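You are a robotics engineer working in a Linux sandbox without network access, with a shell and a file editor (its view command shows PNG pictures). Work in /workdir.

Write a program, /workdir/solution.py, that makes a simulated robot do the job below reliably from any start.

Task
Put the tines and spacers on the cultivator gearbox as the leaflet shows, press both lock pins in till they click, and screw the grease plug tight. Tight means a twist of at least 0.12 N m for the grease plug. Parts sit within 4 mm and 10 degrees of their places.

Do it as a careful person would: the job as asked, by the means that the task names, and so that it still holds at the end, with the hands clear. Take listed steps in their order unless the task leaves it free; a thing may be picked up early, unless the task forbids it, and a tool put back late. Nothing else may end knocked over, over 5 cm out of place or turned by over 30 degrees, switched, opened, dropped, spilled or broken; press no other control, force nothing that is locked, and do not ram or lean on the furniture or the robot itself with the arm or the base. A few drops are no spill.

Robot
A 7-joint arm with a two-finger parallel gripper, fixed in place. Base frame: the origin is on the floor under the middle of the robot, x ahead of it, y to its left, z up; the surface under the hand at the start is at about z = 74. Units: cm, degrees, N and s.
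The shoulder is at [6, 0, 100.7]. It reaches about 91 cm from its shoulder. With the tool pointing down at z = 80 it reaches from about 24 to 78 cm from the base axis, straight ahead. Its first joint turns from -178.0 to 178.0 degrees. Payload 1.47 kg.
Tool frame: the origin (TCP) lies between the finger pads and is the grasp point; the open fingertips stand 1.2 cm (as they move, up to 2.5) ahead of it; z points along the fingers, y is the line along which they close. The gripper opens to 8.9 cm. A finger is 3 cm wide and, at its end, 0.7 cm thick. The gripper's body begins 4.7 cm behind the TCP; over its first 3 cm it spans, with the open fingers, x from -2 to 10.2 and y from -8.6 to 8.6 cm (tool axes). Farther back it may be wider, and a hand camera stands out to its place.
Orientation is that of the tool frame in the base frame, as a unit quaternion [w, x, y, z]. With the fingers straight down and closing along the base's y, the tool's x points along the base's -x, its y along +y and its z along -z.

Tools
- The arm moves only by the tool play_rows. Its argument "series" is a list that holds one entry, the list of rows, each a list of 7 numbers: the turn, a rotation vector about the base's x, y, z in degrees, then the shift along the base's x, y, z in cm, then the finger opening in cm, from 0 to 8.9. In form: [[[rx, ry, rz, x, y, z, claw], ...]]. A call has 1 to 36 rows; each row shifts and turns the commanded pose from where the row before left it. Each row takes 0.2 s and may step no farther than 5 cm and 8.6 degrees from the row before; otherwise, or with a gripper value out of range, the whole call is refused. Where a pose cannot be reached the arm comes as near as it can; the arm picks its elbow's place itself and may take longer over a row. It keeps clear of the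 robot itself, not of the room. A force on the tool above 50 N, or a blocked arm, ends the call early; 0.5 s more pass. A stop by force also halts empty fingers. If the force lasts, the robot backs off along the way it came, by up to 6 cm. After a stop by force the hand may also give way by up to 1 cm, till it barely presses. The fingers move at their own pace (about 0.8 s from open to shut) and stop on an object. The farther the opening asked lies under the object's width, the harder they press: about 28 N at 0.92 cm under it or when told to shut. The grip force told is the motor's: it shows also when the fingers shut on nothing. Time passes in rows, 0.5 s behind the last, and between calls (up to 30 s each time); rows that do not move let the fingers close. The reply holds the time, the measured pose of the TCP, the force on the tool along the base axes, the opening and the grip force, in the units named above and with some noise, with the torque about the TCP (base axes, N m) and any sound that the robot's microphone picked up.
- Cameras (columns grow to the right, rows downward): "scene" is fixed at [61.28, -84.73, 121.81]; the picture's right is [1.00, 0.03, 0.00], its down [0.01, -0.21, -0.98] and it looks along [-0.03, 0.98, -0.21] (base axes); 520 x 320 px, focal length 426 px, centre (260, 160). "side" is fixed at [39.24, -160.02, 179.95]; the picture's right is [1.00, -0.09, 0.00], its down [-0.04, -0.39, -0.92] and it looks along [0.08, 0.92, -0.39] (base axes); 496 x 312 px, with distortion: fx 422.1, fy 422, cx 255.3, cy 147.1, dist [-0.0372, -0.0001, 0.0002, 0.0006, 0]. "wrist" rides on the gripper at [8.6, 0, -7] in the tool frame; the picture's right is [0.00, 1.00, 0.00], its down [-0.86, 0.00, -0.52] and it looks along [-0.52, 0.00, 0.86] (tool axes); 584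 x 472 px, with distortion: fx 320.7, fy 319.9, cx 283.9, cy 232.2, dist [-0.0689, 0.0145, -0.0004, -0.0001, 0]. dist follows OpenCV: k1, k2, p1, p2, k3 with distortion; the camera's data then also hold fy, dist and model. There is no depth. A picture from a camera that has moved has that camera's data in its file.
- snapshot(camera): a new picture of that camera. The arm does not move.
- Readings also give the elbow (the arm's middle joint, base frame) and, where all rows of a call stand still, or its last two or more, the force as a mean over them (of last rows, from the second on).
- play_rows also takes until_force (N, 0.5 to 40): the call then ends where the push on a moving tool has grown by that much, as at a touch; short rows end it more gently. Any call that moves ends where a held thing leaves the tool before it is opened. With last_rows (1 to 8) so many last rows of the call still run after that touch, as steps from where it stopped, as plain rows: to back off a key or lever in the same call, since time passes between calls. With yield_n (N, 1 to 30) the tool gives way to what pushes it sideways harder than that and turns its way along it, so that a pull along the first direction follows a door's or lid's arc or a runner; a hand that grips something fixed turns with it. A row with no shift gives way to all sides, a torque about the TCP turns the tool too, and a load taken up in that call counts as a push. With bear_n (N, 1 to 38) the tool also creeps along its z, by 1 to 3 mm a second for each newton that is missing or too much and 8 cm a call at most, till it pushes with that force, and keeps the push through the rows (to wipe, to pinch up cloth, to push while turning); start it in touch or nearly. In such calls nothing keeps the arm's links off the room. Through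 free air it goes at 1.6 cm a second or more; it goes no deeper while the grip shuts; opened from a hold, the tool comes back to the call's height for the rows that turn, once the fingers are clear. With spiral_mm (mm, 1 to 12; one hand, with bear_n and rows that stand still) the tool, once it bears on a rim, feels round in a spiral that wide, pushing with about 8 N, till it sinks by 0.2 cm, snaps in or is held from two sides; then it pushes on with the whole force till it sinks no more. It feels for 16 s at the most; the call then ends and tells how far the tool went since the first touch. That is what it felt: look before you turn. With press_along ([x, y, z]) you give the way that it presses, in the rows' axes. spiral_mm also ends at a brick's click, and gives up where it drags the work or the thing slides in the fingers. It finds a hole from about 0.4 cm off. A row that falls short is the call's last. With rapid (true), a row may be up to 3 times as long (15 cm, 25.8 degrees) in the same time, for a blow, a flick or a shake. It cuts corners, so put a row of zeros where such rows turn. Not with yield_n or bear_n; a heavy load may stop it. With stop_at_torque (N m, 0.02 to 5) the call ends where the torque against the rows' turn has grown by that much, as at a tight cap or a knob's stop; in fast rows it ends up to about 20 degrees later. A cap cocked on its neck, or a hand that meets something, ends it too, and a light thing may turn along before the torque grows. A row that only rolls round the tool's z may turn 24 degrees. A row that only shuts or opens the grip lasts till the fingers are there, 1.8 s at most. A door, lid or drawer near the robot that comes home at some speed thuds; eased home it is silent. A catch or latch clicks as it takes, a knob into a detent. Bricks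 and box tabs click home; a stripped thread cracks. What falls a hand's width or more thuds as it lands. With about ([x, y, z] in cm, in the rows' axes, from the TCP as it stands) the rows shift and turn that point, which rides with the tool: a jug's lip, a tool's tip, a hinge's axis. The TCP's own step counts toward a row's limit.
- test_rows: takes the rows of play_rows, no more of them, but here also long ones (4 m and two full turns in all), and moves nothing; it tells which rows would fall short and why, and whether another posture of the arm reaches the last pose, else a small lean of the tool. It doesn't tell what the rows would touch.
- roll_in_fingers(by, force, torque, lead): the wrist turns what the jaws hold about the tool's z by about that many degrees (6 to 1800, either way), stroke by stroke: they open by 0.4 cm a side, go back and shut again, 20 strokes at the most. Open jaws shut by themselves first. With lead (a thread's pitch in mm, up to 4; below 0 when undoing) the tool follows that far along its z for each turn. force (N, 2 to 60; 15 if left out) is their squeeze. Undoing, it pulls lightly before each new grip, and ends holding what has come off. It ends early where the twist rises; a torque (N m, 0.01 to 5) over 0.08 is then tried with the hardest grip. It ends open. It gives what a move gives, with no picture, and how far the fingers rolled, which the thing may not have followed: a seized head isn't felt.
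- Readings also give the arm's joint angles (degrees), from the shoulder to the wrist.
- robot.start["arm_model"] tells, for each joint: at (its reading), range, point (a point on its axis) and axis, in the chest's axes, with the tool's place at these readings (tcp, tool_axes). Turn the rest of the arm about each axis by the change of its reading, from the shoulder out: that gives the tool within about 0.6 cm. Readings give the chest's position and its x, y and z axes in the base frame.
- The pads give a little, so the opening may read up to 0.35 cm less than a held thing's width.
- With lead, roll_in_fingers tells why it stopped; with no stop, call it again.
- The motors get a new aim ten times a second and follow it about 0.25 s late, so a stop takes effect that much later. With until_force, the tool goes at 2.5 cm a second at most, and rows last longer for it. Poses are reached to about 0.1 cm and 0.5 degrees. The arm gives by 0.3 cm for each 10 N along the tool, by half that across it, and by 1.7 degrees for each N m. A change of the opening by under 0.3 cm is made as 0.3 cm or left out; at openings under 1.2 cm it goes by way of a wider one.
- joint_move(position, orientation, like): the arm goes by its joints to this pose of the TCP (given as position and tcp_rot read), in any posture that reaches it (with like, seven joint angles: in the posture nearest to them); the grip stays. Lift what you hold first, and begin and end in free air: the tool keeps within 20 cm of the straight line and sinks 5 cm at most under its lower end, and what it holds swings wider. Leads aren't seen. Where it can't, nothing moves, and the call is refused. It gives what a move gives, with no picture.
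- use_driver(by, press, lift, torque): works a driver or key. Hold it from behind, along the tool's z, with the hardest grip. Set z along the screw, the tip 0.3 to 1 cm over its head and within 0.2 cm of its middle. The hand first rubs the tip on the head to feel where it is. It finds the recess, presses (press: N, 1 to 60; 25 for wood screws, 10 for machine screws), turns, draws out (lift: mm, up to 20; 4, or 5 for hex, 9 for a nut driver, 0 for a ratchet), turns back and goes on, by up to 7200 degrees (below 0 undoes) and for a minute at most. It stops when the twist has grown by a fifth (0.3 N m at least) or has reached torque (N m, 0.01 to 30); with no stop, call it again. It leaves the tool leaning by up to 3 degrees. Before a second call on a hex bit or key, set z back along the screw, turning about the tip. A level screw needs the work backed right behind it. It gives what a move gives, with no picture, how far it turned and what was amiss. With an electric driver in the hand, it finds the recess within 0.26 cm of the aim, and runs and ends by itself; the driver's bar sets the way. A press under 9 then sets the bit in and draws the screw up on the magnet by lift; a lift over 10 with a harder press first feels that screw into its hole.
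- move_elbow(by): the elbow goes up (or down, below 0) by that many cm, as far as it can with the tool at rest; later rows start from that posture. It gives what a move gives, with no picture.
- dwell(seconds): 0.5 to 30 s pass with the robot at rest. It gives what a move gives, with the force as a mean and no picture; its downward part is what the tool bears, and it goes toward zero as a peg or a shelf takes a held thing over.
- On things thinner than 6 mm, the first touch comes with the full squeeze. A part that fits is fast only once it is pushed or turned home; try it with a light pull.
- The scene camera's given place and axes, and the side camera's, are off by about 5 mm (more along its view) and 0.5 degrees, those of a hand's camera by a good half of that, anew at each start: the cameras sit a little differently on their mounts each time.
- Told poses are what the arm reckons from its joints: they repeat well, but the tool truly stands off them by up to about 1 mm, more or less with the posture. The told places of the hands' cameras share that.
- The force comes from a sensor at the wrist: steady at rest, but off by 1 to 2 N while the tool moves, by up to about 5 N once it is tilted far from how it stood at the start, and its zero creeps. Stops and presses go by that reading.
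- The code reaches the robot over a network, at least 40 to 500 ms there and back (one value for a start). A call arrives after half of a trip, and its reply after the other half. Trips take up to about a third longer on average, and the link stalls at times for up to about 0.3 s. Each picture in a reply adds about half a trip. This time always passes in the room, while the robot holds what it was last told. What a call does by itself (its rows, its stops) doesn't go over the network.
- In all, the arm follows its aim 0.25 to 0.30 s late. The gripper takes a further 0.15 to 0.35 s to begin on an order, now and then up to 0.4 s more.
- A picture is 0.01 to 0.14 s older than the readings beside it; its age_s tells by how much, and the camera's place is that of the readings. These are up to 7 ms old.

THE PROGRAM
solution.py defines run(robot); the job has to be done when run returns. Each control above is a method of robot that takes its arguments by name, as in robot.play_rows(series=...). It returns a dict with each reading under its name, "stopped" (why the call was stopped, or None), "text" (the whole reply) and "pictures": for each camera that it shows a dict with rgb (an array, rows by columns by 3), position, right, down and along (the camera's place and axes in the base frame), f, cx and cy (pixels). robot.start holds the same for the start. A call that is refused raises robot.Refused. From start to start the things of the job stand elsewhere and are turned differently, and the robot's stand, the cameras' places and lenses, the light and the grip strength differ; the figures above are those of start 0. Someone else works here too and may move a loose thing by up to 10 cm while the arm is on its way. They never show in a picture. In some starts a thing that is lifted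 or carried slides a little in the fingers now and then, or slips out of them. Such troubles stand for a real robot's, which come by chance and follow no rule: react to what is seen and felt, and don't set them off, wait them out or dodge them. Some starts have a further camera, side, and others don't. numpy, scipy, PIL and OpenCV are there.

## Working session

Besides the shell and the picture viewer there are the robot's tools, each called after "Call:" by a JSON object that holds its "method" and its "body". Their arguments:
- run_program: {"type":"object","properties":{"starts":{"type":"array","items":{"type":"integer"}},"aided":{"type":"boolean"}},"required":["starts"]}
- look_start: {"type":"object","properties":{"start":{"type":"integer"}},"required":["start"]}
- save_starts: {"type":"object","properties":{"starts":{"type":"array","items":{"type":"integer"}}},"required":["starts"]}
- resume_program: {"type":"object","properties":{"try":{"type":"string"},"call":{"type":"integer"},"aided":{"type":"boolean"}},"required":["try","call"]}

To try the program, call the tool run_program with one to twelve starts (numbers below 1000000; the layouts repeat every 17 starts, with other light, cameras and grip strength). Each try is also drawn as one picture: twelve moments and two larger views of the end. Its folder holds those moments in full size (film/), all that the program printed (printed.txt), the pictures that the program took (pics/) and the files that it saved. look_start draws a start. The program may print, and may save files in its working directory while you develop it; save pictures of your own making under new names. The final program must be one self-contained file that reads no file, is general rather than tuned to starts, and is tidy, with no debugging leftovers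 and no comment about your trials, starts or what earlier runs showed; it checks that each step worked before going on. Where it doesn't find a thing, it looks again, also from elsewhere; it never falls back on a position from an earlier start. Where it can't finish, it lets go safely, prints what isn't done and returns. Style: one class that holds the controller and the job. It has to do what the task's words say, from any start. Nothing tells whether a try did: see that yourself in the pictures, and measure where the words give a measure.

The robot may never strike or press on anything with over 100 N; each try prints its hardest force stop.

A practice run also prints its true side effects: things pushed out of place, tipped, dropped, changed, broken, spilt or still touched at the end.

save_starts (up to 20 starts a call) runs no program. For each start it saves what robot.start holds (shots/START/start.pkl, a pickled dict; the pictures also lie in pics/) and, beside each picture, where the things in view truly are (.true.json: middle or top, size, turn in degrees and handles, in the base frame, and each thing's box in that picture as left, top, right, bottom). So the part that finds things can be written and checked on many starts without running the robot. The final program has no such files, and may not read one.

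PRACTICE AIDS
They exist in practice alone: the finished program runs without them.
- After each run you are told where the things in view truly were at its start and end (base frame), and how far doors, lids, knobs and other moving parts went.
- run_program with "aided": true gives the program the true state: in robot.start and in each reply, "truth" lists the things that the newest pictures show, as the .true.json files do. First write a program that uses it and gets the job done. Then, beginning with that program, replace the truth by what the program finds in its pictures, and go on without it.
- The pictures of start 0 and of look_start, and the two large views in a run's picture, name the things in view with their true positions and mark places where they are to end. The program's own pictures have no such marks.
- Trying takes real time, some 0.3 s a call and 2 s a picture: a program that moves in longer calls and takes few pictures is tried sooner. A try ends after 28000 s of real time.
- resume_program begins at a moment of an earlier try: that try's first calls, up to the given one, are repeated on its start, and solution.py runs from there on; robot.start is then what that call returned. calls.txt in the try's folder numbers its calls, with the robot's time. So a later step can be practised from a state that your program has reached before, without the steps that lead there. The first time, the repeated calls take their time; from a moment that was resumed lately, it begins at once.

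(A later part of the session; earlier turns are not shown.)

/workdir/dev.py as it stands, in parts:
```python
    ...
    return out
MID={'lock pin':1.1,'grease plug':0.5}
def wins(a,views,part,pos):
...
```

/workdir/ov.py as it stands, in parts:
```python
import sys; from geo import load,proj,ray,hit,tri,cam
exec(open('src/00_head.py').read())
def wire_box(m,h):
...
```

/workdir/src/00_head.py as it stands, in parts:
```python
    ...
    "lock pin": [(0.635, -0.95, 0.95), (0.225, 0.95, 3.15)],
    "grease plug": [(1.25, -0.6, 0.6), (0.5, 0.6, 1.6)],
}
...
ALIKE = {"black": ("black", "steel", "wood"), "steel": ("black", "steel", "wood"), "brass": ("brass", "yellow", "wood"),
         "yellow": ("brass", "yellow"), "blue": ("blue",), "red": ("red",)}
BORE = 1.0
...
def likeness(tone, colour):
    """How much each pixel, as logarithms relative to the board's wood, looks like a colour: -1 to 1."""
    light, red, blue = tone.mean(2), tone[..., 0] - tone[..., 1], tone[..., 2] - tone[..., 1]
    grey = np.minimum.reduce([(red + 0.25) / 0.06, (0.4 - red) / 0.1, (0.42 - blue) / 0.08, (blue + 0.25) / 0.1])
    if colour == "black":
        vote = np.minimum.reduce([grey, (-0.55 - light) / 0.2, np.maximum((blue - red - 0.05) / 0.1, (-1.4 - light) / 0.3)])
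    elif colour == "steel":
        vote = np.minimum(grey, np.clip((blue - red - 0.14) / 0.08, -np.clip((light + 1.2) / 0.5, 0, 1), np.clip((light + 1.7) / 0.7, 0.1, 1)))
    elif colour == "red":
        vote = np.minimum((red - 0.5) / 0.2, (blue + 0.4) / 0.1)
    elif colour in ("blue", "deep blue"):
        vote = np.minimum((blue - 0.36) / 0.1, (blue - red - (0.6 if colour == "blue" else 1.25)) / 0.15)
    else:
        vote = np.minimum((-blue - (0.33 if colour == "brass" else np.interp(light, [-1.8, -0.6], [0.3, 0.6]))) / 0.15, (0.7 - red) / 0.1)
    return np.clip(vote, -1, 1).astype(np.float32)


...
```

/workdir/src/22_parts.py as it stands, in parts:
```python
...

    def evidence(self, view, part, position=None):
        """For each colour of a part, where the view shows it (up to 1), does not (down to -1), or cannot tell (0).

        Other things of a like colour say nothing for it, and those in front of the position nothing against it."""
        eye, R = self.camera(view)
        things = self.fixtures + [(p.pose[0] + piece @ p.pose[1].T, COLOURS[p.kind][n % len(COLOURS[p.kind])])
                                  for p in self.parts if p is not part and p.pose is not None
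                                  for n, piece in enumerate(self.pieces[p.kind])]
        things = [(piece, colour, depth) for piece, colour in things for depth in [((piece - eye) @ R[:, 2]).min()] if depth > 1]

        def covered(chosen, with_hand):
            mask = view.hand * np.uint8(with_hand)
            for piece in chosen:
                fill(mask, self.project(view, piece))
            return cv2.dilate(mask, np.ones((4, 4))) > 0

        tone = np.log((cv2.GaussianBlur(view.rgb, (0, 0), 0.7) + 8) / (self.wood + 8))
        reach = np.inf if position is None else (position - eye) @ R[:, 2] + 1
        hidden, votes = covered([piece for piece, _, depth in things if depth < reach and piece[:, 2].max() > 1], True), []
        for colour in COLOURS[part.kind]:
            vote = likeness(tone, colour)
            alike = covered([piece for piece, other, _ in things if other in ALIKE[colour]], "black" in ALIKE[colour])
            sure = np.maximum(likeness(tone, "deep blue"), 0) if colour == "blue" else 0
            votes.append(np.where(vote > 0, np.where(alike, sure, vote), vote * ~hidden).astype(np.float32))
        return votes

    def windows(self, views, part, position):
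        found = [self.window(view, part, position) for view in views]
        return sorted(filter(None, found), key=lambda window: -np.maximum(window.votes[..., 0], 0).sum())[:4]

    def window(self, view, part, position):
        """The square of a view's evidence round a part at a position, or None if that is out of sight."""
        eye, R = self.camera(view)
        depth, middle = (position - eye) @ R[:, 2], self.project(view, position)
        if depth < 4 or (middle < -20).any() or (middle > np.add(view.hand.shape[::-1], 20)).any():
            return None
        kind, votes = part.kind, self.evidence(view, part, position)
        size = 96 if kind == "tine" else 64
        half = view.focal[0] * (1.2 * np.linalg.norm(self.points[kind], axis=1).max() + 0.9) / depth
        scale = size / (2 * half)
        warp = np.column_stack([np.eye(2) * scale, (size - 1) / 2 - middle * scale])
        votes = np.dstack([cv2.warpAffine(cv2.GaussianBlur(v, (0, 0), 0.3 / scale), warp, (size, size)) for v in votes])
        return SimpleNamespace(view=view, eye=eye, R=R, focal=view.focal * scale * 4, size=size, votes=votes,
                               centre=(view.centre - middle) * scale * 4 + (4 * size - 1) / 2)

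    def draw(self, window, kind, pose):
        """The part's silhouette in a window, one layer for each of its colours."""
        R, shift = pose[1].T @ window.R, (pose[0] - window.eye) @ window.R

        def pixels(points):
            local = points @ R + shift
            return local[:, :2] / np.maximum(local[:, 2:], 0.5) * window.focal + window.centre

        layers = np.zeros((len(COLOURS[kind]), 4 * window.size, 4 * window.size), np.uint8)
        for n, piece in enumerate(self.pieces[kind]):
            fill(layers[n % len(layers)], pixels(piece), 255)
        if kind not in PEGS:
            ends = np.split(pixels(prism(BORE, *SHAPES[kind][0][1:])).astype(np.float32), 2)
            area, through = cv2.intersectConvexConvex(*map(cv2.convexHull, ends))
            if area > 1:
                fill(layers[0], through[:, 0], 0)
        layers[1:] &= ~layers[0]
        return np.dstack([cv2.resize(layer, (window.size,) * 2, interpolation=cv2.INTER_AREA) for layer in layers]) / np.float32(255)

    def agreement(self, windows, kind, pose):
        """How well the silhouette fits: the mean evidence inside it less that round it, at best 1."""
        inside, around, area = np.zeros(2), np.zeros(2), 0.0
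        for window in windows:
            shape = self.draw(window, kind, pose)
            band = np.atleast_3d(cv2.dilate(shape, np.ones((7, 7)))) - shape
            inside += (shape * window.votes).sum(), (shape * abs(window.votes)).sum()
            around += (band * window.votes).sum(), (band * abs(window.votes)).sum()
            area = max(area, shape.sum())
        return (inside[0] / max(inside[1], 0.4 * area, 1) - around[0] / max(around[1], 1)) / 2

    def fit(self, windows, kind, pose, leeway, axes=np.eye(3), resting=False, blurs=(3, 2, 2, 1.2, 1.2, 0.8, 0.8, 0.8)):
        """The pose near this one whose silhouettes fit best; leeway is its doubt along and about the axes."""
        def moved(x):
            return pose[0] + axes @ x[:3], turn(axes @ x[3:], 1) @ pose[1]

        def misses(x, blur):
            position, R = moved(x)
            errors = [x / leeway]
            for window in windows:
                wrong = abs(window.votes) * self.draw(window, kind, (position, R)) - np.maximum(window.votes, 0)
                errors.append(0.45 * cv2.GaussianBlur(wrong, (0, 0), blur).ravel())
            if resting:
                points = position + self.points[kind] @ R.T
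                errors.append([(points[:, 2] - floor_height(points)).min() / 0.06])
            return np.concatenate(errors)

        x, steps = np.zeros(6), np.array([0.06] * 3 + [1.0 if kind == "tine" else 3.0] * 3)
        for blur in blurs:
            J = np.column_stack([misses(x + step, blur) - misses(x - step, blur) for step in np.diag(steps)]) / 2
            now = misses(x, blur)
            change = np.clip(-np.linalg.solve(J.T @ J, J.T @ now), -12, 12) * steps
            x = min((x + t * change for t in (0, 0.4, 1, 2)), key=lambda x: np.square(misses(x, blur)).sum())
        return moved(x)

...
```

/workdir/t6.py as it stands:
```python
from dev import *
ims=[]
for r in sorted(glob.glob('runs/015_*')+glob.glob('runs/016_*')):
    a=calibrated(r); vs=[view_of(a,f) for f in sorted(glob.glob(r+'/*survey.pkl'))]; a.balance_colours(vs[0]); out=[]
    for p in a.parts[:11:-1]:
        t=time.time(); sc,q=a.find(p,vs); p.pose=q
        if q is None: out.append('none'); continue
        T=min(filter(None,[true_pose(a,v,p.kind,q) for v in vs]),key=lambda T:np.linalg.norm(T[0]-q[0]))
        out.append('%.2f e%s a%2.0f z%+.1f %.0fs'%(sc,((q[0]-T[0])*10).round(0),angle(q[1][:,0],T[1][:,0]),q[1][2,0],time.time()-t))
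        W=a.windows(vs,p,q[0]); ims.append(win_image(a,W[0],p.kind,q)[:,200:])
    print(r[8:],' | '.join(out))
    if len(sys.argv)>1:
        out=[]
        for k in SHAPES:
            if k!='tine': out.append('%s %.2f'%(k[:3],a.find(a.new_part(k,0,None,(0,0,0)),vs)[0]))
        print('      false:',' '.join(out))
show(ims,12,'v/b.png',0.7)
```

View /workdir/v/a.png

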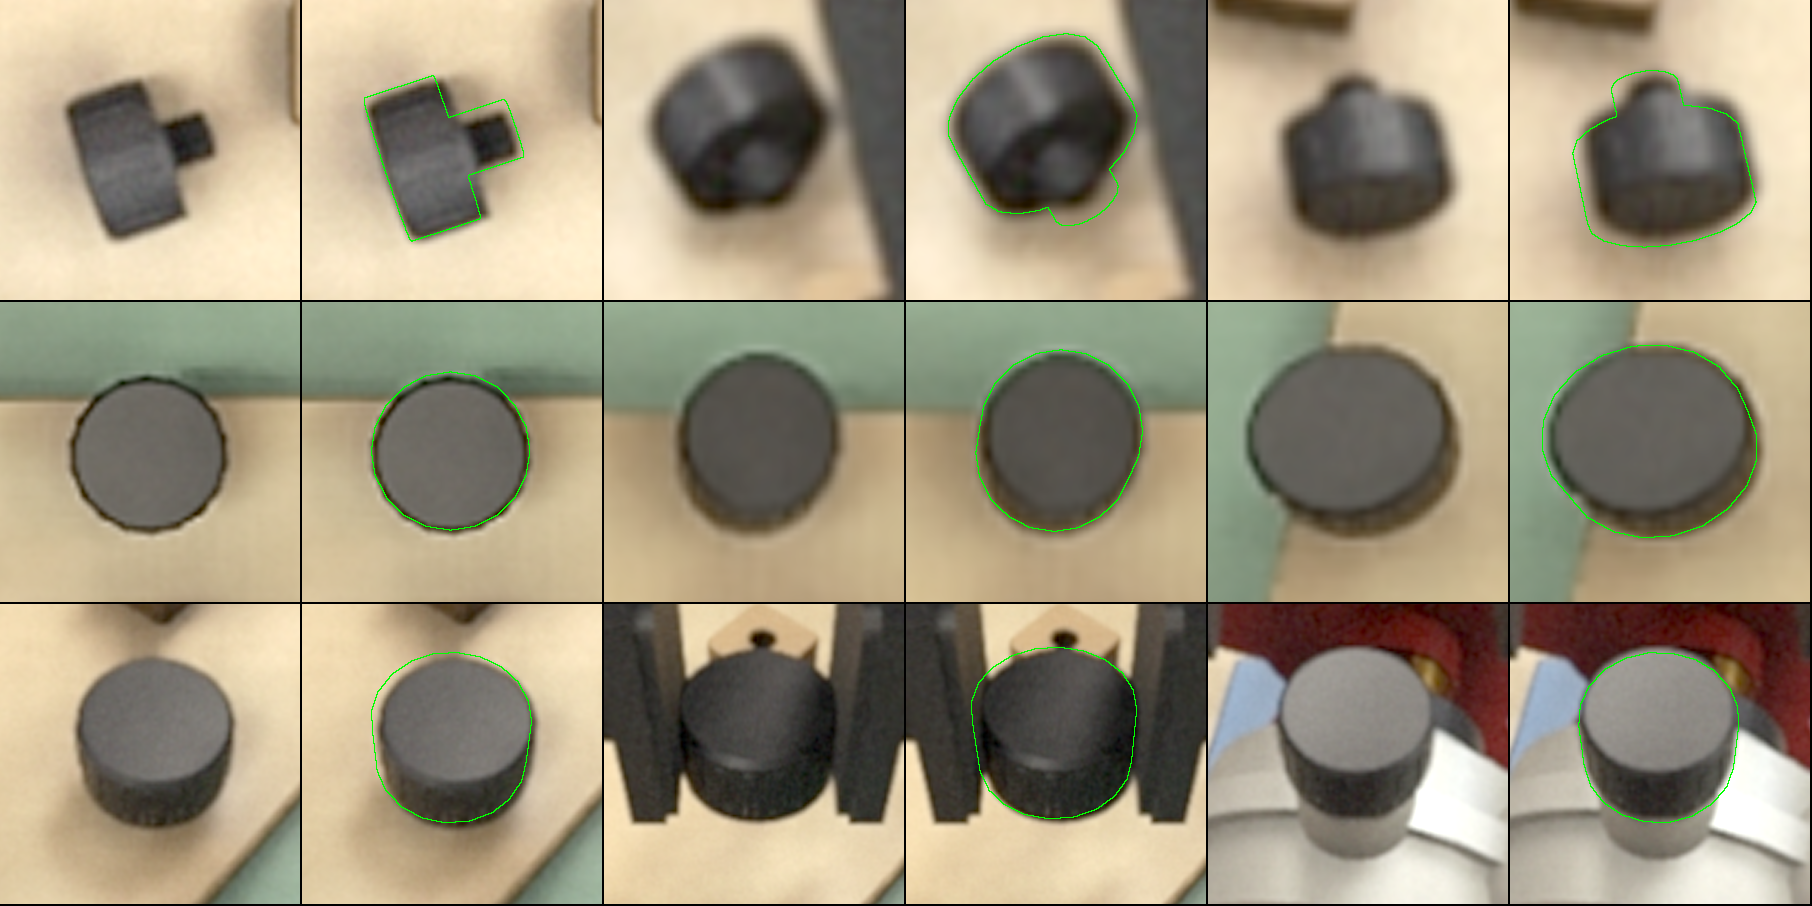

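```bash
cd /workdir && python - <<'EOF'
s=open('src/22_parts.py').read()
a=s.index('    def agreement('); b=s.index('    def fit(')
s=s[:a]+'''    def agreement(self, windows, kind, pose):
        """How well the silhouette fits the part's colour and the edges in the windows, at best 1."""
        scores, weights = [0.0], [1e-6]
        for window in windows:
            shape = self.draw(window, kind, pose)
            band = np.atleast_3d(cv2.dilate(shape, np.ones((7, 7)))) - shape
            filled = ((shape * window.votes).sum() - 0.5 * (band * np.maximum(window.votes, 0)).sum()) / (shape.sum() + 1)
            normals = np.stack(np.gradient(shape.sum(2)), -1)
            length = np.linalg.norm(normals, axis=2)
            rim = length > 0.05
            steps = np.linalg.norm(np.einsum("nck,nk->nc", window.slopes[rim], normals[rim] / length[rim, None]), axis=1)
            edged = length[rim] @ (steps / (steps + 0.04)) / (length.sum() + 1)
            scores.append(0.5 * filled + 0.6 * edged)
            weights.append(window.shown ** 2)
        return np.average(scores, weights=weights)

'''+s[b:]
s=s.replace('''        tone = np.log((cv2.GaussianBlur(view.rgb, (0, 0), 0.7) + 8) / (self.wood + 8))
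''','''        tone = self.tone(view)
''')
s=s.replace('''    def evidence(''','''    def tone(self, view):
        return np.log((cv2.GaussianBlur(view.rgb, (0, 0), 0.7) + 8) / (self.wood + 8)).astype(np.float32)

    def evidence(''')
s=s.replace("key=lambda window: -np.maximum(window.votes[..., 0], 0).sum())[:4]","key=lambda window: -window.shown)[:4]")
a=s.index('        votes = np.dstack([cv2.warpAffine'); b=s.index('    def draw(')
s=s[:a]+'''
        def cut(image, **options):
            return cv2.warpAffine(cv2.GaussianBlur(image, (0, 0), 0.3 / scale), warp, (size, size), **options)

        votes = np.dstack([cut(vote) for vote in votes])
        slopes = np.stack(np.gradient(cut(self.tone(view), borderMode=cv2.BORDER_REPLICATE), axis=(0, 1)), -1)
        return SimpleNamespace(view=view, eye=eye, R=R, focal=view.focal * scale * 4, size=size, votes=votes,
                               slopes=slopes * abs(votes).max(2)[..., None, None].clip(0, 0.1) * 10, shown=np.maximum(votes[..., 0], 0).sum(),
                               centre=(view.centre - middle) * scale * 4 + (4 * size - 1) / 2)

'''+s[b:]
open('src/22_parts.py','w').write(s)
s=open('src/00_head.py').read()
s=s.replace('[(1.25, -0.6, 0.6), (0.5, 0.6, 1.6)]','[(1.24, -0.65, 0.65), (0.4, 0.65, 1.55)]')
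s=s.replace("np.maximum((blue - red - 0.05) / 0.1, (-1.4 - light) / 0.3)])","np.maximum((blue - red - 0.05) / 0.1, (-0.95 - light) / 0.25)])")
s=s.replace('(blue + 0.25) / 0.1])','(blue + 0.3) / 0.1])')
s=s.replace('"yellow": ("brass", "yellow")','"yellow": ("brass", "yellow")').replace("np.interp(light, [-1.8, -0.6], [0.3, 0.6])","np.interp(light, [-2, -1.3], [0.35, 0.7])")
open('src/00_head.py','w').write(s)
EOF
sed -i "s/'grease plug':0.5/'grease plug':0.45/" dev.py; python t6.py 1
```

```text
_start18 0.89 e[-0. -0.  7.] a75 z+0.3 2s | 0.81 e[0. 1. 1.] a 3 z+0.1 1s | 0.79 e[-1.  1.  1.] a 4 z+0.1 1s
      false: dus 0.65 sho 0.00 lon 0.00 end 0.55 loc 0.00 gre 0.59
_start20 0.92 e[ 0. -1. -0.] a 2 z-1.0 4s | 0.78 e[ 0. -2. -0.] a 3 z+0.0 1s | 0.75 e[-0. -1.  0.] a 1 z+0.0 1s
      false: dus 0.66 sho 0.00 lon 0.40 end 0.61 loc 0.00 gre 0.65
_start21 0.84 e[ 1. -1.  7.] a79 z+0.2 3s | 0.78 e[0. 0. 1.] a 2 z+0.0 1s | 0.75 e[ 2. -0.  1.] a 3 z+0.0 1s
      false: dus 0.00 sho 0.00 lon 0.65 end 0.56 loc 0.00 gre 0.61
_start22 0.84 e[-1.  0.  7.] a73 z+0.3 2s | 0.78 e[-1.  1.  1.] a 2 z+0.0 1s | 0.75 e[0. 1. 0.] a 5 z+0.1 1s
      false: dus 0.60 sho 0.00 lon 0.68 end 0.61 loc 0.00 gre 0.54
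_start23 0.78 e[-0. -1.  2.] a 6 z+1.0 4s | 0.75 e[0. 0. 1.] a 2 z-0.0 1s | 0.68 e[1. 0. 1.] a 1 z-0.0 1s
      false: dus 0.73 sho 0.00 lon 0.58 end 0.50 loc 0.00 gre 0.66
_start24 0.85 e[ 1. -1.  2.] a 9 z+1.0 4s | 0.77 e[ 3. -0.  0.] a 2 z-0.0 1s | 0.77 e[2. 1. 0.] a 0 z+0.0 1s
      false: dus 0.64 sho 0.00 lon 0.71 end 0.52 loc 0.00 gre 0.64
_start25 0.66 e[116. -71.  -9.] a 8 z-1.0 3s | 0.77 e[ 0. -0. -2.] a16 z+0.1 1s | 0.75 e[ 1. -0.  1.] a 3 z+0.0 1s
      false: dus 0.64 sho 0.00 lon 0.62 end 0.42 loc 0.00 gre 0.61
_start28 0.89 e[ 2. -2.  7.] a73 z+0.3 3s | 0.79 e[ 1. -0.  0.] a 5 z+0.1 1s | 0.63 e[-1. -1.  1.] a 1 z-0.0 1s
      false: dus 0.64 sho 0.00 lon 0.70 end 0.54 loc 0.00 gre 0.38
_start29 0.96 e[-1.  0.  0.] a 0 z-0.0 3s | 0.75 e[ 0. -0.  1.] a 2 z+0.0 1s | 0.74 e[1. 1. 1.] a 4 z+0.1 1s
      false: dus 0.31 sho 0.00 lon 0.50 end 0.59 loc 0.00 gre 0.66
_start30 0.70 e[ 3. -1.  0.] a 2 z+1.0 4s | 0.82 e[0. 1. 2.] a 8 z+0.1 1s | 0.72 e[0. 2. 4.] a86 z+1.0 1s
      false: dus 0.60 sho 0.00 lon 0.75 end 0.63 loc 0.00 gre 0.66
_start32 0.90 e[ 1. -2.  7.] a73 z+0.3 2s | 0.58 e[ 2. -1.  1.] a 3 z+0.0 1s | 0.64 e[22. -6.  4.] a89 z+1.0 1s
      false: dus 0.74 sho 0.00 lon 0.36 end 0.40 loc 0.00 gre 0.34
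_start33 0.91 e[1. 0. 7.] a71 z+0.3 2s | 0.86 e[-0.  0.  1.] a 1 z+0.0 1s | 0.79 e[0. 0. 1.] a 2 z+0.0 1s
      false: dus 0.40 sho 0.00 lon 0.67 end 0.67 loc 0.00 gre 0.68
_start10 0.95 e[ 1. -0. -0.] a 1 z-1.0 2s | 0.78 e[1. 1. 1.] a 2 z-0.0 1s | 0.74 e[0. 1. 1.] a 3 z+0.0 1s
      false: dus 0.40 sho 0.00 lon 0.68 end 0.62 loc 0.00 gre 0.56
_start11 0.88 e[ 0. -1.  8.] a74 z+0.3 3s | 0.80 e[-1. -1.  0.] a 3 z+0.0 1s | 0.65 e[-2. -1.  1.] a 1 z-0.0 1s
      false: dus 0.63 sho 0.00 lon 0.65 end 0.59 loc 0.00 gre 0.43
_start15 0.90 e[ 1. -3.  3.] a12 z+1.0 3s | 0.72 e[ 1. -2.  1.] a 1 z+0.0 1s | 0.71 e[ 1. -1.  1.] a 2 z-0.0 1s
      false: dus 0.73 sho 0.00 lon 0.48 end 0.38 loc 0.00 gre 0.57
_start2 0.85 e[1. 1. 7.] a74 z+0.3 7s | 0.84 e[1. 1. 1.] a 2 z+0.0 2s | 0.78 e[1. 1. 1.] a 2 z+0.0 1s
      false: dus 0.65 sho 0.00 lon 0.42 end 0.65 loc 0.00 gre 0.70
_start3 0.91 e[-0. -2. -0.] a 2 z-1.0 5s | 0.79 e[-1. -2. -0.] a 4 z+0.1 1s | 0.74 e[-1. -2.  0.] a 1 z+0.0 1s
      false: dus 0.40 sho 0.00 lon 0.44 end 0.51 loc 0.00 gre 0.63
_start5 0.87 e[ 0. -1. -0.] a 3 z-1.0 3s | 0.77 e[ 1. -2.  0.] a 4 z+0.1 1s | 0.71 e[-0. -1.  1.] a 3 z+0.1 1s
      false: dus 0.67 sho 0.00 lon 0.64 end 0.53 loc 0.00 gre 0.59
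_start6 0.79 e[ 2. -1.  1.] a 4 z+1.0 3s | 0.63 e[1. 1. 1.] a 2 z-0.0 1s | 0.63 e[1. 1. 0.] a 1 z-0.0 1s
      false: dus 0.66 sho 0.00 lon 0.57 end 0.44 loc 0.00 gre 0.63
_start8 0.68 e[ 3. -2.  0.] a 2 z+1.0 3s | 0.81 e[ 0. -0. -2.] a16 z+0.1 1s | 0.80 e[ 1. -0.  1.] a 3 z+0.0 1s
      false: dus 0.63 sho 0.00 lon 0.73 end 0.51 loc 0.00 gre 0.65
```

```bash
cd /workdir && ls && wc -l src/*.py && cat src/00_head.py
```

```text
ba.py
base.py
crop.py
dev.py
e1.py
e2.py
e3.py
e4.py
e5.py
e6.py
e7.py
e8.py
e9.py
geo.py
k1.py
mk.sh
mon.py
ov.py
pics
pk.py
runs
shots
solution.py
src
src_old
start0
t1.py
t2.py
t3.py
t4.py
t5.py
t6.py
t7.py
t_cal.py
t_cal2.py
t_peg.py
t_plan.py
tab.py
v
z1.py
  251 src/00_head.py
  212 src/10_motion.py
  109 src/20_vision.py
  151 src/22_parts.py
   95 src/30_plan.py
  150 src/40_job.py
   81 src/stub.py
   10 src/surv.py
 1059 total
"""Assemble the cultivator gearbox: caps, spacers, tines and collars, two lock pins, the grease plug.

Lengths are in cm, angles in degrees. All poses are in the board frame: its origin is on the kit
board under the middle of the shaft, x runs along the shaft, y away from the robot, z up.
A pose is a pair (position, rotation matrix). A part's own x is its axis.
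"""
from types import SimpleNamespace

import cv2
import numpy as np
from scipy.optimize import least_squares
from scipy.spatial import cKDTree
from scipy.spatial.transform import Rotation

X, Y, Z = np.eye(3)
FINGERS_DOWN = np.diag([1.0, -1.0, -1.0])
BOARD_HEIGHT = 75.0
SHAFT_Z, SHAFT_END, SHAFT_FLAT = 11.0, 16.6, 11.7
PIN_X, BOSS_TOP = 15.55, 16.4

# Each kind of part as cylinders (radius, from, to) along its axis; the first one is gripped.
SHAPES = {
    "dust cap": [(2.3, -0.6, 0.6)],
    "short spacer": [(1.35, -0.8, 0.8)],
    "long spacer": [(1.35, -1.5, 1.5)],
    "end collar": [(1.7, -0.5, 0.5)],
    "tine": [(1.35, -1.2, 1.2), (3.9, -0.15, 0.15)],
    "lock pin": [(0.635, -0.95, 0.95), (0.225, 0.95, 3.15)],
    "grease plug": [(1.24, -0.65, 0.65), (0.4, 0.65, 1.55)],
}
COLOURS = {"dust cap": ["black"], "short spacer": ["brass"], "long spacer": ["steel"], "end collar": ["blue"], "tine": ["red"],
           "lock pin": ["yellow", "steel"], "grease plug": ["black"]}
ALIKE = {"black": ("black", "steel", "wood"), "steel": ("black", "steel", "wood"), "brass": ("brass", "yellow", "wood"),
         "yellow": ("brass", "yellow"), "blue": ("blue",), "red": ("red",)}
BORE = 1.0
# Sections of a tine's arm: radius, half width, sideways bend.
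TINE_ARM = [(3.6, 1.35, 0.0), (6.2, 0.95, 0.0), (8.45, 0.45, 1.3)]
PEGS = ("lock pin", "grease plug")
# The leaflet's steps for each side: kind, its middle in the kit, its |x| on the shaft.
STACK = [
    ("dust cap", (18.5, -13, 2.3), 3.6),
    ("short spacer", (24.5, -13, 1.35), 5.0),
    ("tine", (27.5, 2.4, 7.65), 7.0),
    ("long spacer", (31.25, -13, 1.35), 9.7),
    ("tine", (36.5, 2.4, 7.65), 12.4),
    ("end collar", (37.8, -13, 1.7), 14.1),
]
# Ways to hold a round part, the best first: the angle from the fingers to the part's axis, the part's
# middle along the tool's x, how far behind the fingertips that middle lies, and the cylinder gripped.
HOLDS = {
    "dust cap": [(-90, -1.05, 0.9, 0), (-45, -1.18, 0.32, 0), (45, 1.18, 0.32, 0)],
    "short spacer": [(-90, -0.9, 0.8, 0), (-45, -1.04, 0.46, 0), (45, 1.04, 0.46, 0)],
    "long spacer": [(-90, -1.1, 0.8, 0), (-45, -0.8, 0.7, 0), (45, 0.8, 0.7, 0)],
    "end collar": [(-80, -1.1, 0.8, 0), (-45, -1.25, 0.25, 0), (45, 1.25, 0.25, 0)],
    "lock pin": [(45, -0.99, 0.155, 0), (60, -0.86, 0.17, 0), (0, 0, 0.6, 0), (90, 0, 0.47, 0), (90, 0.9, 0.47, 0),
                 (90, -0.9, 0.47, 0), (120, 1.03, 0.27, 0), (135, 1.17, 0.33, 0), (90, 1.7, 0.47, 0),
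                 (90, -1.7, 0.47, 0), (90, -2.8, 0.47, 1), (90, -3.5, 0.47, 1)],
    "grease plug": [(0, 0, 0.55, 0), (0, 0.8, 0.55, 0), (20, 0.2, 0.6, 0), (45, -0.8, 0.7, 0), (45, 0.3, 0.6, 0),
                    (90, 0, 0.9, 0), (135, 0.8, 0.7, 0), (135, 1.2, 0.3, 0)],
}
for _kind in PEGS:
    HOLDS[_kind] = [(s * slant, s * x, *rest) for slant, x, *rest in HOLDS[_kind] for s in (1, -1) if s > 0 or slant or x]
# A tine is pinched by its disc between two arms: the hand's lean, and that gap's, towards the robot.
TINE_HOLDS = [(0, 0), (10, 0), (19, 0), (41, 60), (50, 60)]
# Holes that mark the board's place: middle and half sizes.
HOLES = [((x, 0, SHAFT_FLAT), (0.39, 0.275)) for x in (PIN_X, -PIN_X)] + [((x, -13, 2.4), (0.3, 0.3)) for x in (10, -10)]
HOLES += [((0, 0, BOSS_TOP), (0.55, 0.55)), ((0, -13, 1.3), (0.54, 0.54))]
# What stands fixed: boxes (middle, half sizes) and rods (from, to, radius).
BOXES = [((0, 0, 4), (2.2, 2.4, 3.2)), ((0, -13, 0.6), (1.1, 1.1, 0.65))]
BOXES += [((x, -13, 1.2), (0.85, 0.85, 1.15)) for x in (10, -10)]
BOXES += [((x, 2.4, 3.8), (1.05, 1.85, 3.8)) for x in (27.5, -27.5, 36.5, -36.5)]
RODS = [((-2.4, 0, SHAFT_Z), (2.4, 0, SHAFT_Z), 4.2), ((-3, 0, SHAFT_Z), (3, 0, SHAFT_Z), 1.8),
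        ((-SHAFT_END, 0, SHAFT_Z), (SHAFT_END, 0, SHAFT_Z), 0.9), ((0, 0, 14), (0, 0, BOSS_TOP), 1.1),
        ((0, 2.5, 12.7), (0, 7.6, 16.1), 1.75), ((0, 7.6, 16.1), (0, 9.3, 17.3), 0.6)]


def turn(axis, degrees):
    return Rotation.from_rotvec(np.multiply(axis, degrees), degrees=True).as_matrix()


def rotvec(R):
    return Rotation.from_matrix(R).as_rotvec(degrees=True)


def unit(v):
    return v / (np.linalg.norm(v, axis=-1, keepdims=True) + 1e-12)


def angle(a, b):
    return np.degrees(np.arccos(np.clip(np.dot(a, b), -1, 1)))


def frame_along(axis):
    """A rotation whose x is the axis and whose y is level."""
    y = unit(np.cross(Z, axis)) if abs(axis[2]) < 0.999 else unit(Y - axis * axis[1])
    return np.column_stack([axis, y, np.cross(axis, y)])


def hand(heading, tilt=0.0, roll=0.0):
    """Fingers down with the camera's side at the heading; then leant to that side, and to the robot."""
    return turn(X, roll) @ turn(Z, heading) @ turn(Y, tilt) @ FINGERS_DOWN


def fingertip(opening):
    """How far the fingertips stand ahead of the TCP."""
    return np.sqrt(30.25 - (opening / 2 - 0.9) ** 2) - 2.99


def between(a, b, count):
    """That many poses in even steps after pose a, the last one being b."""
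    swing = rotvec(b[1] @ a[1].T)
    return [(a[0] + (b[0] - a[0]) * t, turn(swing, t) @ a[1]) for t in np.arange(1, count + 1) / count]


def steps_between(a, b, length, degrees):
    return int(np.ceil(max(np.linalg.norm(b[0] - a[0]) / length, np.linalg.norm(rotvec(b[1] @ a[1].T)) / degrees, 1)))


def grid(*ranges, step):
    axes = [np.linspace(lo, hi, int(np.ceil((hi - lo) / step)) + 1) for lo, hi in ranges]
    return np.stack(np.meshgrid(*axes, indexing="ij"), -1).reshape(-1, len(ranges))


def cylinder_points(radius, start, end, step=0.35):
    """Points on the surface of a cylinder along x."""
    profile = [(x, radius) for x in grid((start, end), step=step)[:, 0]]
    profile += [(x, r) for x in (start, end) for r in np.arange(radius - step, 0, -step)]
    rings = []
    for x, r in profile:
        t = np.linspace(0, 2 * np.pi, max(6, int(2 * np.pi * r / step)), endpoint=False)
        rings.append(np.column_stack([np.full_like(t, x), r * np.cos(t), r * np.sin(t)]))
    return np.vstack(rings)


def prism(radius, start, end, sides=20):
    t = np.arange(sides) * 2 * np.pi / sides
    return np.array([(x, radius * np.cos(a), radius * np.sin(a)) for x in (start, end) for a in t])


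def part_pieces(kind):
    """The corners of the convex pieces that make up a part."""
    pieces = [prism(*piece) for piece in SHAPES[kind]]
    if kind == "tine":
        for k in range(6):
            for span in (TINE_ARM[:2], TINE_ARM[1:]):
                corners = [(face - bend * (-1) ** k, r, edge) for r, half, bend in span for edge in (-half, half) for face in (-0.15, 0.15)]
                pieces.append(corners @ turn(X, 60 * k).T)
    return pieces


def part_points(kind):
    points = [cylinder_points(*piece) for piece in SHAPES[kind]]
    if kind == "tine":
        r, across, side = grid((3.5, 8.5), (-1, 1), (-1, 1), step=0.5).T
        arm = np.column_stack([side * np.interp(r, [6.2, 8.5], [0.15, 1.3]), r, across * np.interp(r, [3.5, 8.5], [1.3, 0.5])])
        points += [arm[abs(side) == 1] @ turn(X, 60 * k).T for k in range(6)]
    return np.vstack(points)


def fixed_points():
    points = []
    for middle, half in BOXES:
        box = grid(*[(-h, h) for h in half], step=0.4)
        points.append(middle + box[(abs(box) > np.array(half) - 0.01).any(1)])
    for start, end, radius in RODS:
        axis = np.subtract(end, start)
        points.append(start + cylinder_points(radius, 0, np.linalg.norm(axis), 0.5) @ frame_along(unit(axis)).T)
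    for x, y, z in ((41, -18, 0), (41, 14, 0), (13, -7, 1), (13, 7, 1)):
        points.append(grid((-x, x), (y, y), (z, z), step=0.4))
    leaflet = grid((-28, 24), (22, 22), (-1, 26), step=2.0)
    leaflet[:, 1] += 0.45 * leaflet[:, 2]
    return np.vstack(points + [leaflet])


def fixtures():
    """What stands fixed, as convex pieces with their colours."""
    pieces = [(middle + grid(*[(-h, h) for h in half], step=20), "wood") for middle, half in BOXES]
    pieces += [(start + prism(radius, 0, np.linalg.norm(axis)) @ frame_along(unit(axis)).T, "steel")
               for start, end, radius in RODS for axis in [np.subtract(end, start)]]
    plate, label = grid((-13.1, 13.1), (-7.1, 7.1), (0, 1), step=30), grid((-6.7, 6.7), (11.3, 13.5), (0, 0), step=30)
    return pieces + [(plate, "blue"), (pieces[0][0], "blue"), (label, "steel")]


def resting_turns(kind):
    """Rotations near which a part may come to rest."""
    leans = {"tine": (90, 60, 30, 0), "lock pin": (0, -90), "grease plug": (0, 90, -90)}.get(kind, (0, 90))
    headings = range(0, 360 if kind in PEGS + ("tine",) else 180, 30)
    return [turn(Z, heading) @ turn(Y, lean) @ turn(X, spin) for lean in leans
            for heading in (headings if abs(lean) < 90 else [0]) for spin in (range(0, 120, 20) if kind == "tine" else [0])]


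def floor_height(points):
    """The height of the gearbox's foot plate, the board or the table under each point."""
    x, y = np.abs(points[..., 0]), points[..., 1]
    return np.where((x < 13) & (abs(y) < 7), 1.0, np.where((x < 41) & (y > -18) & (y < 14), 0.0, -1.0))


def hand_gap(points, opening):
    """Distance of points, given in the tool frame, from the fingers, the hand and its camera."""
    x, y, z = points[:, 0], abs(points[:, 1]), points[:, 2]
    back, half = fingertip(opening) - z, opening / 2
    outer = half + np.interp(back, [0, 3.2, 5.6], [0.7, 1.5, 4.15])
    finger = np.maximum.reduce([abs(x) - 1.5, half - y, y - outer, -back, back - 10])
    body = np.maximum.reduce([abs(x) - np.interp(-z, [7.7, 10], [2, 4.3]), y - 5.3, z + 4.7, -z - 29])
    camera = np.maximum.reduce([abs(x - 6.3) - 4.1, y - 4.5, z + 5.8, -z - 12])
    return np.minimum.reduce([finger, body, camera])


def hand_corners(opening):
    """The outermost points of the hand in the tool frame."""
    half, tip = opening / 2, fingertip(opening)
    rims = [(x, y, z) for x in (-1.5, 0, 1.5) for y, z in ((half, tip), (half + 0.7, tip), (half + 4.15, tip - 5.6))]
    rims += [(10.4, 4.5, -5.8), (10.4, 4.5, -12), (-4.3, 4.3, -10)]
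    return np.vstack([rims, np.multiply(rims, (1, -1, 1))])


def finger_pieces(opening):
    """The fingers, their links and the palm as convex pieces in the tool frame."""
    half, tip = opening / 2, fingertip(opening)
    pad = [(x, y, tip - back) for x in (-1.5, 1.5) for y, back in ((half, 0), (half + 0.7, 0), (half, 5), (half + 1.6, 3.2))]
    link = [(x, y, z) for x in (-1.6, 1.6) for y, z in ((half + 0.3, tip - 4), (half + 1.9, tip - 4), (half + 3, tip - 5.8), (6, -7), (1, -7))]
    palm = grid((-2.2, 2.2), (-6, 6), (-8, -5.2), step=20)
    return [np.multiply(piece, (1, side, 1)) for piece in (pad, link) for side in (1, -1)] + [palm]


def fill(mask, pixels, value=1):
    """Paint the convex hull of the pixels."""
    cv2.fillConvexPoly(mask, cv2.convexHull(np.int32(np.clip(pixels, -4000, 4000) * 16)), value, cv2.LINE_8, 4)


def likeness(tone, colour):
    """How much each pixel, as logarithms relative to the board's wood, looks like a colour: -1 to 1."""
    light, red, blue = tone.mean(2), tone[..., 0] - tone[..., 1], tone[..., 2] - tone[..., 1]
    grey = np.minimum.reduce([(red + 0.25) / 0.06, (0.4 - red) / 0.1, (0.42 - blue) / 0.08, (blue + 0.3) / 0.1])
    if colour == "black":
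        vote = np.minimum.reduce([grey, (-0.55 - light) / 0.2, np.maximum((blue - red - 0.05) / 0.1, (-0.95 - light) / 0.25)])
    elif colour == "steel":
        vote = np.minimum(grey, np.clip((blue - red - 0.14) / 0.08, -np.clip((light + 1.2) / 0.5, 0, 1), np.clip((light + 1.7) / 0.7, 0.1, 1)))
    elif colour == "red":
        vote = np.minimum((red - 0.5) / 0.2, (blue + 0.4) / 0.1)
    elif colour in ("blue", "deep blue"):
        vote = np.minimum((blue - 0.36) / 0.1, (blue - red - (0.6 if colour == "blue" else 1.25)) / 0.15)
    else:
        vote = np.minimum((-blue - (0.33 if colour == "brass" else np.interp(light, [-2, -1.3], [0.35, 0.7]))) / 0.15, (0.7 - red) / 0.1)
    return np.clip(vote, -1, 1).astype(np.float32)


class Trouble(Exception):
    """A step did not work; the message says what was seen or felt."""
```

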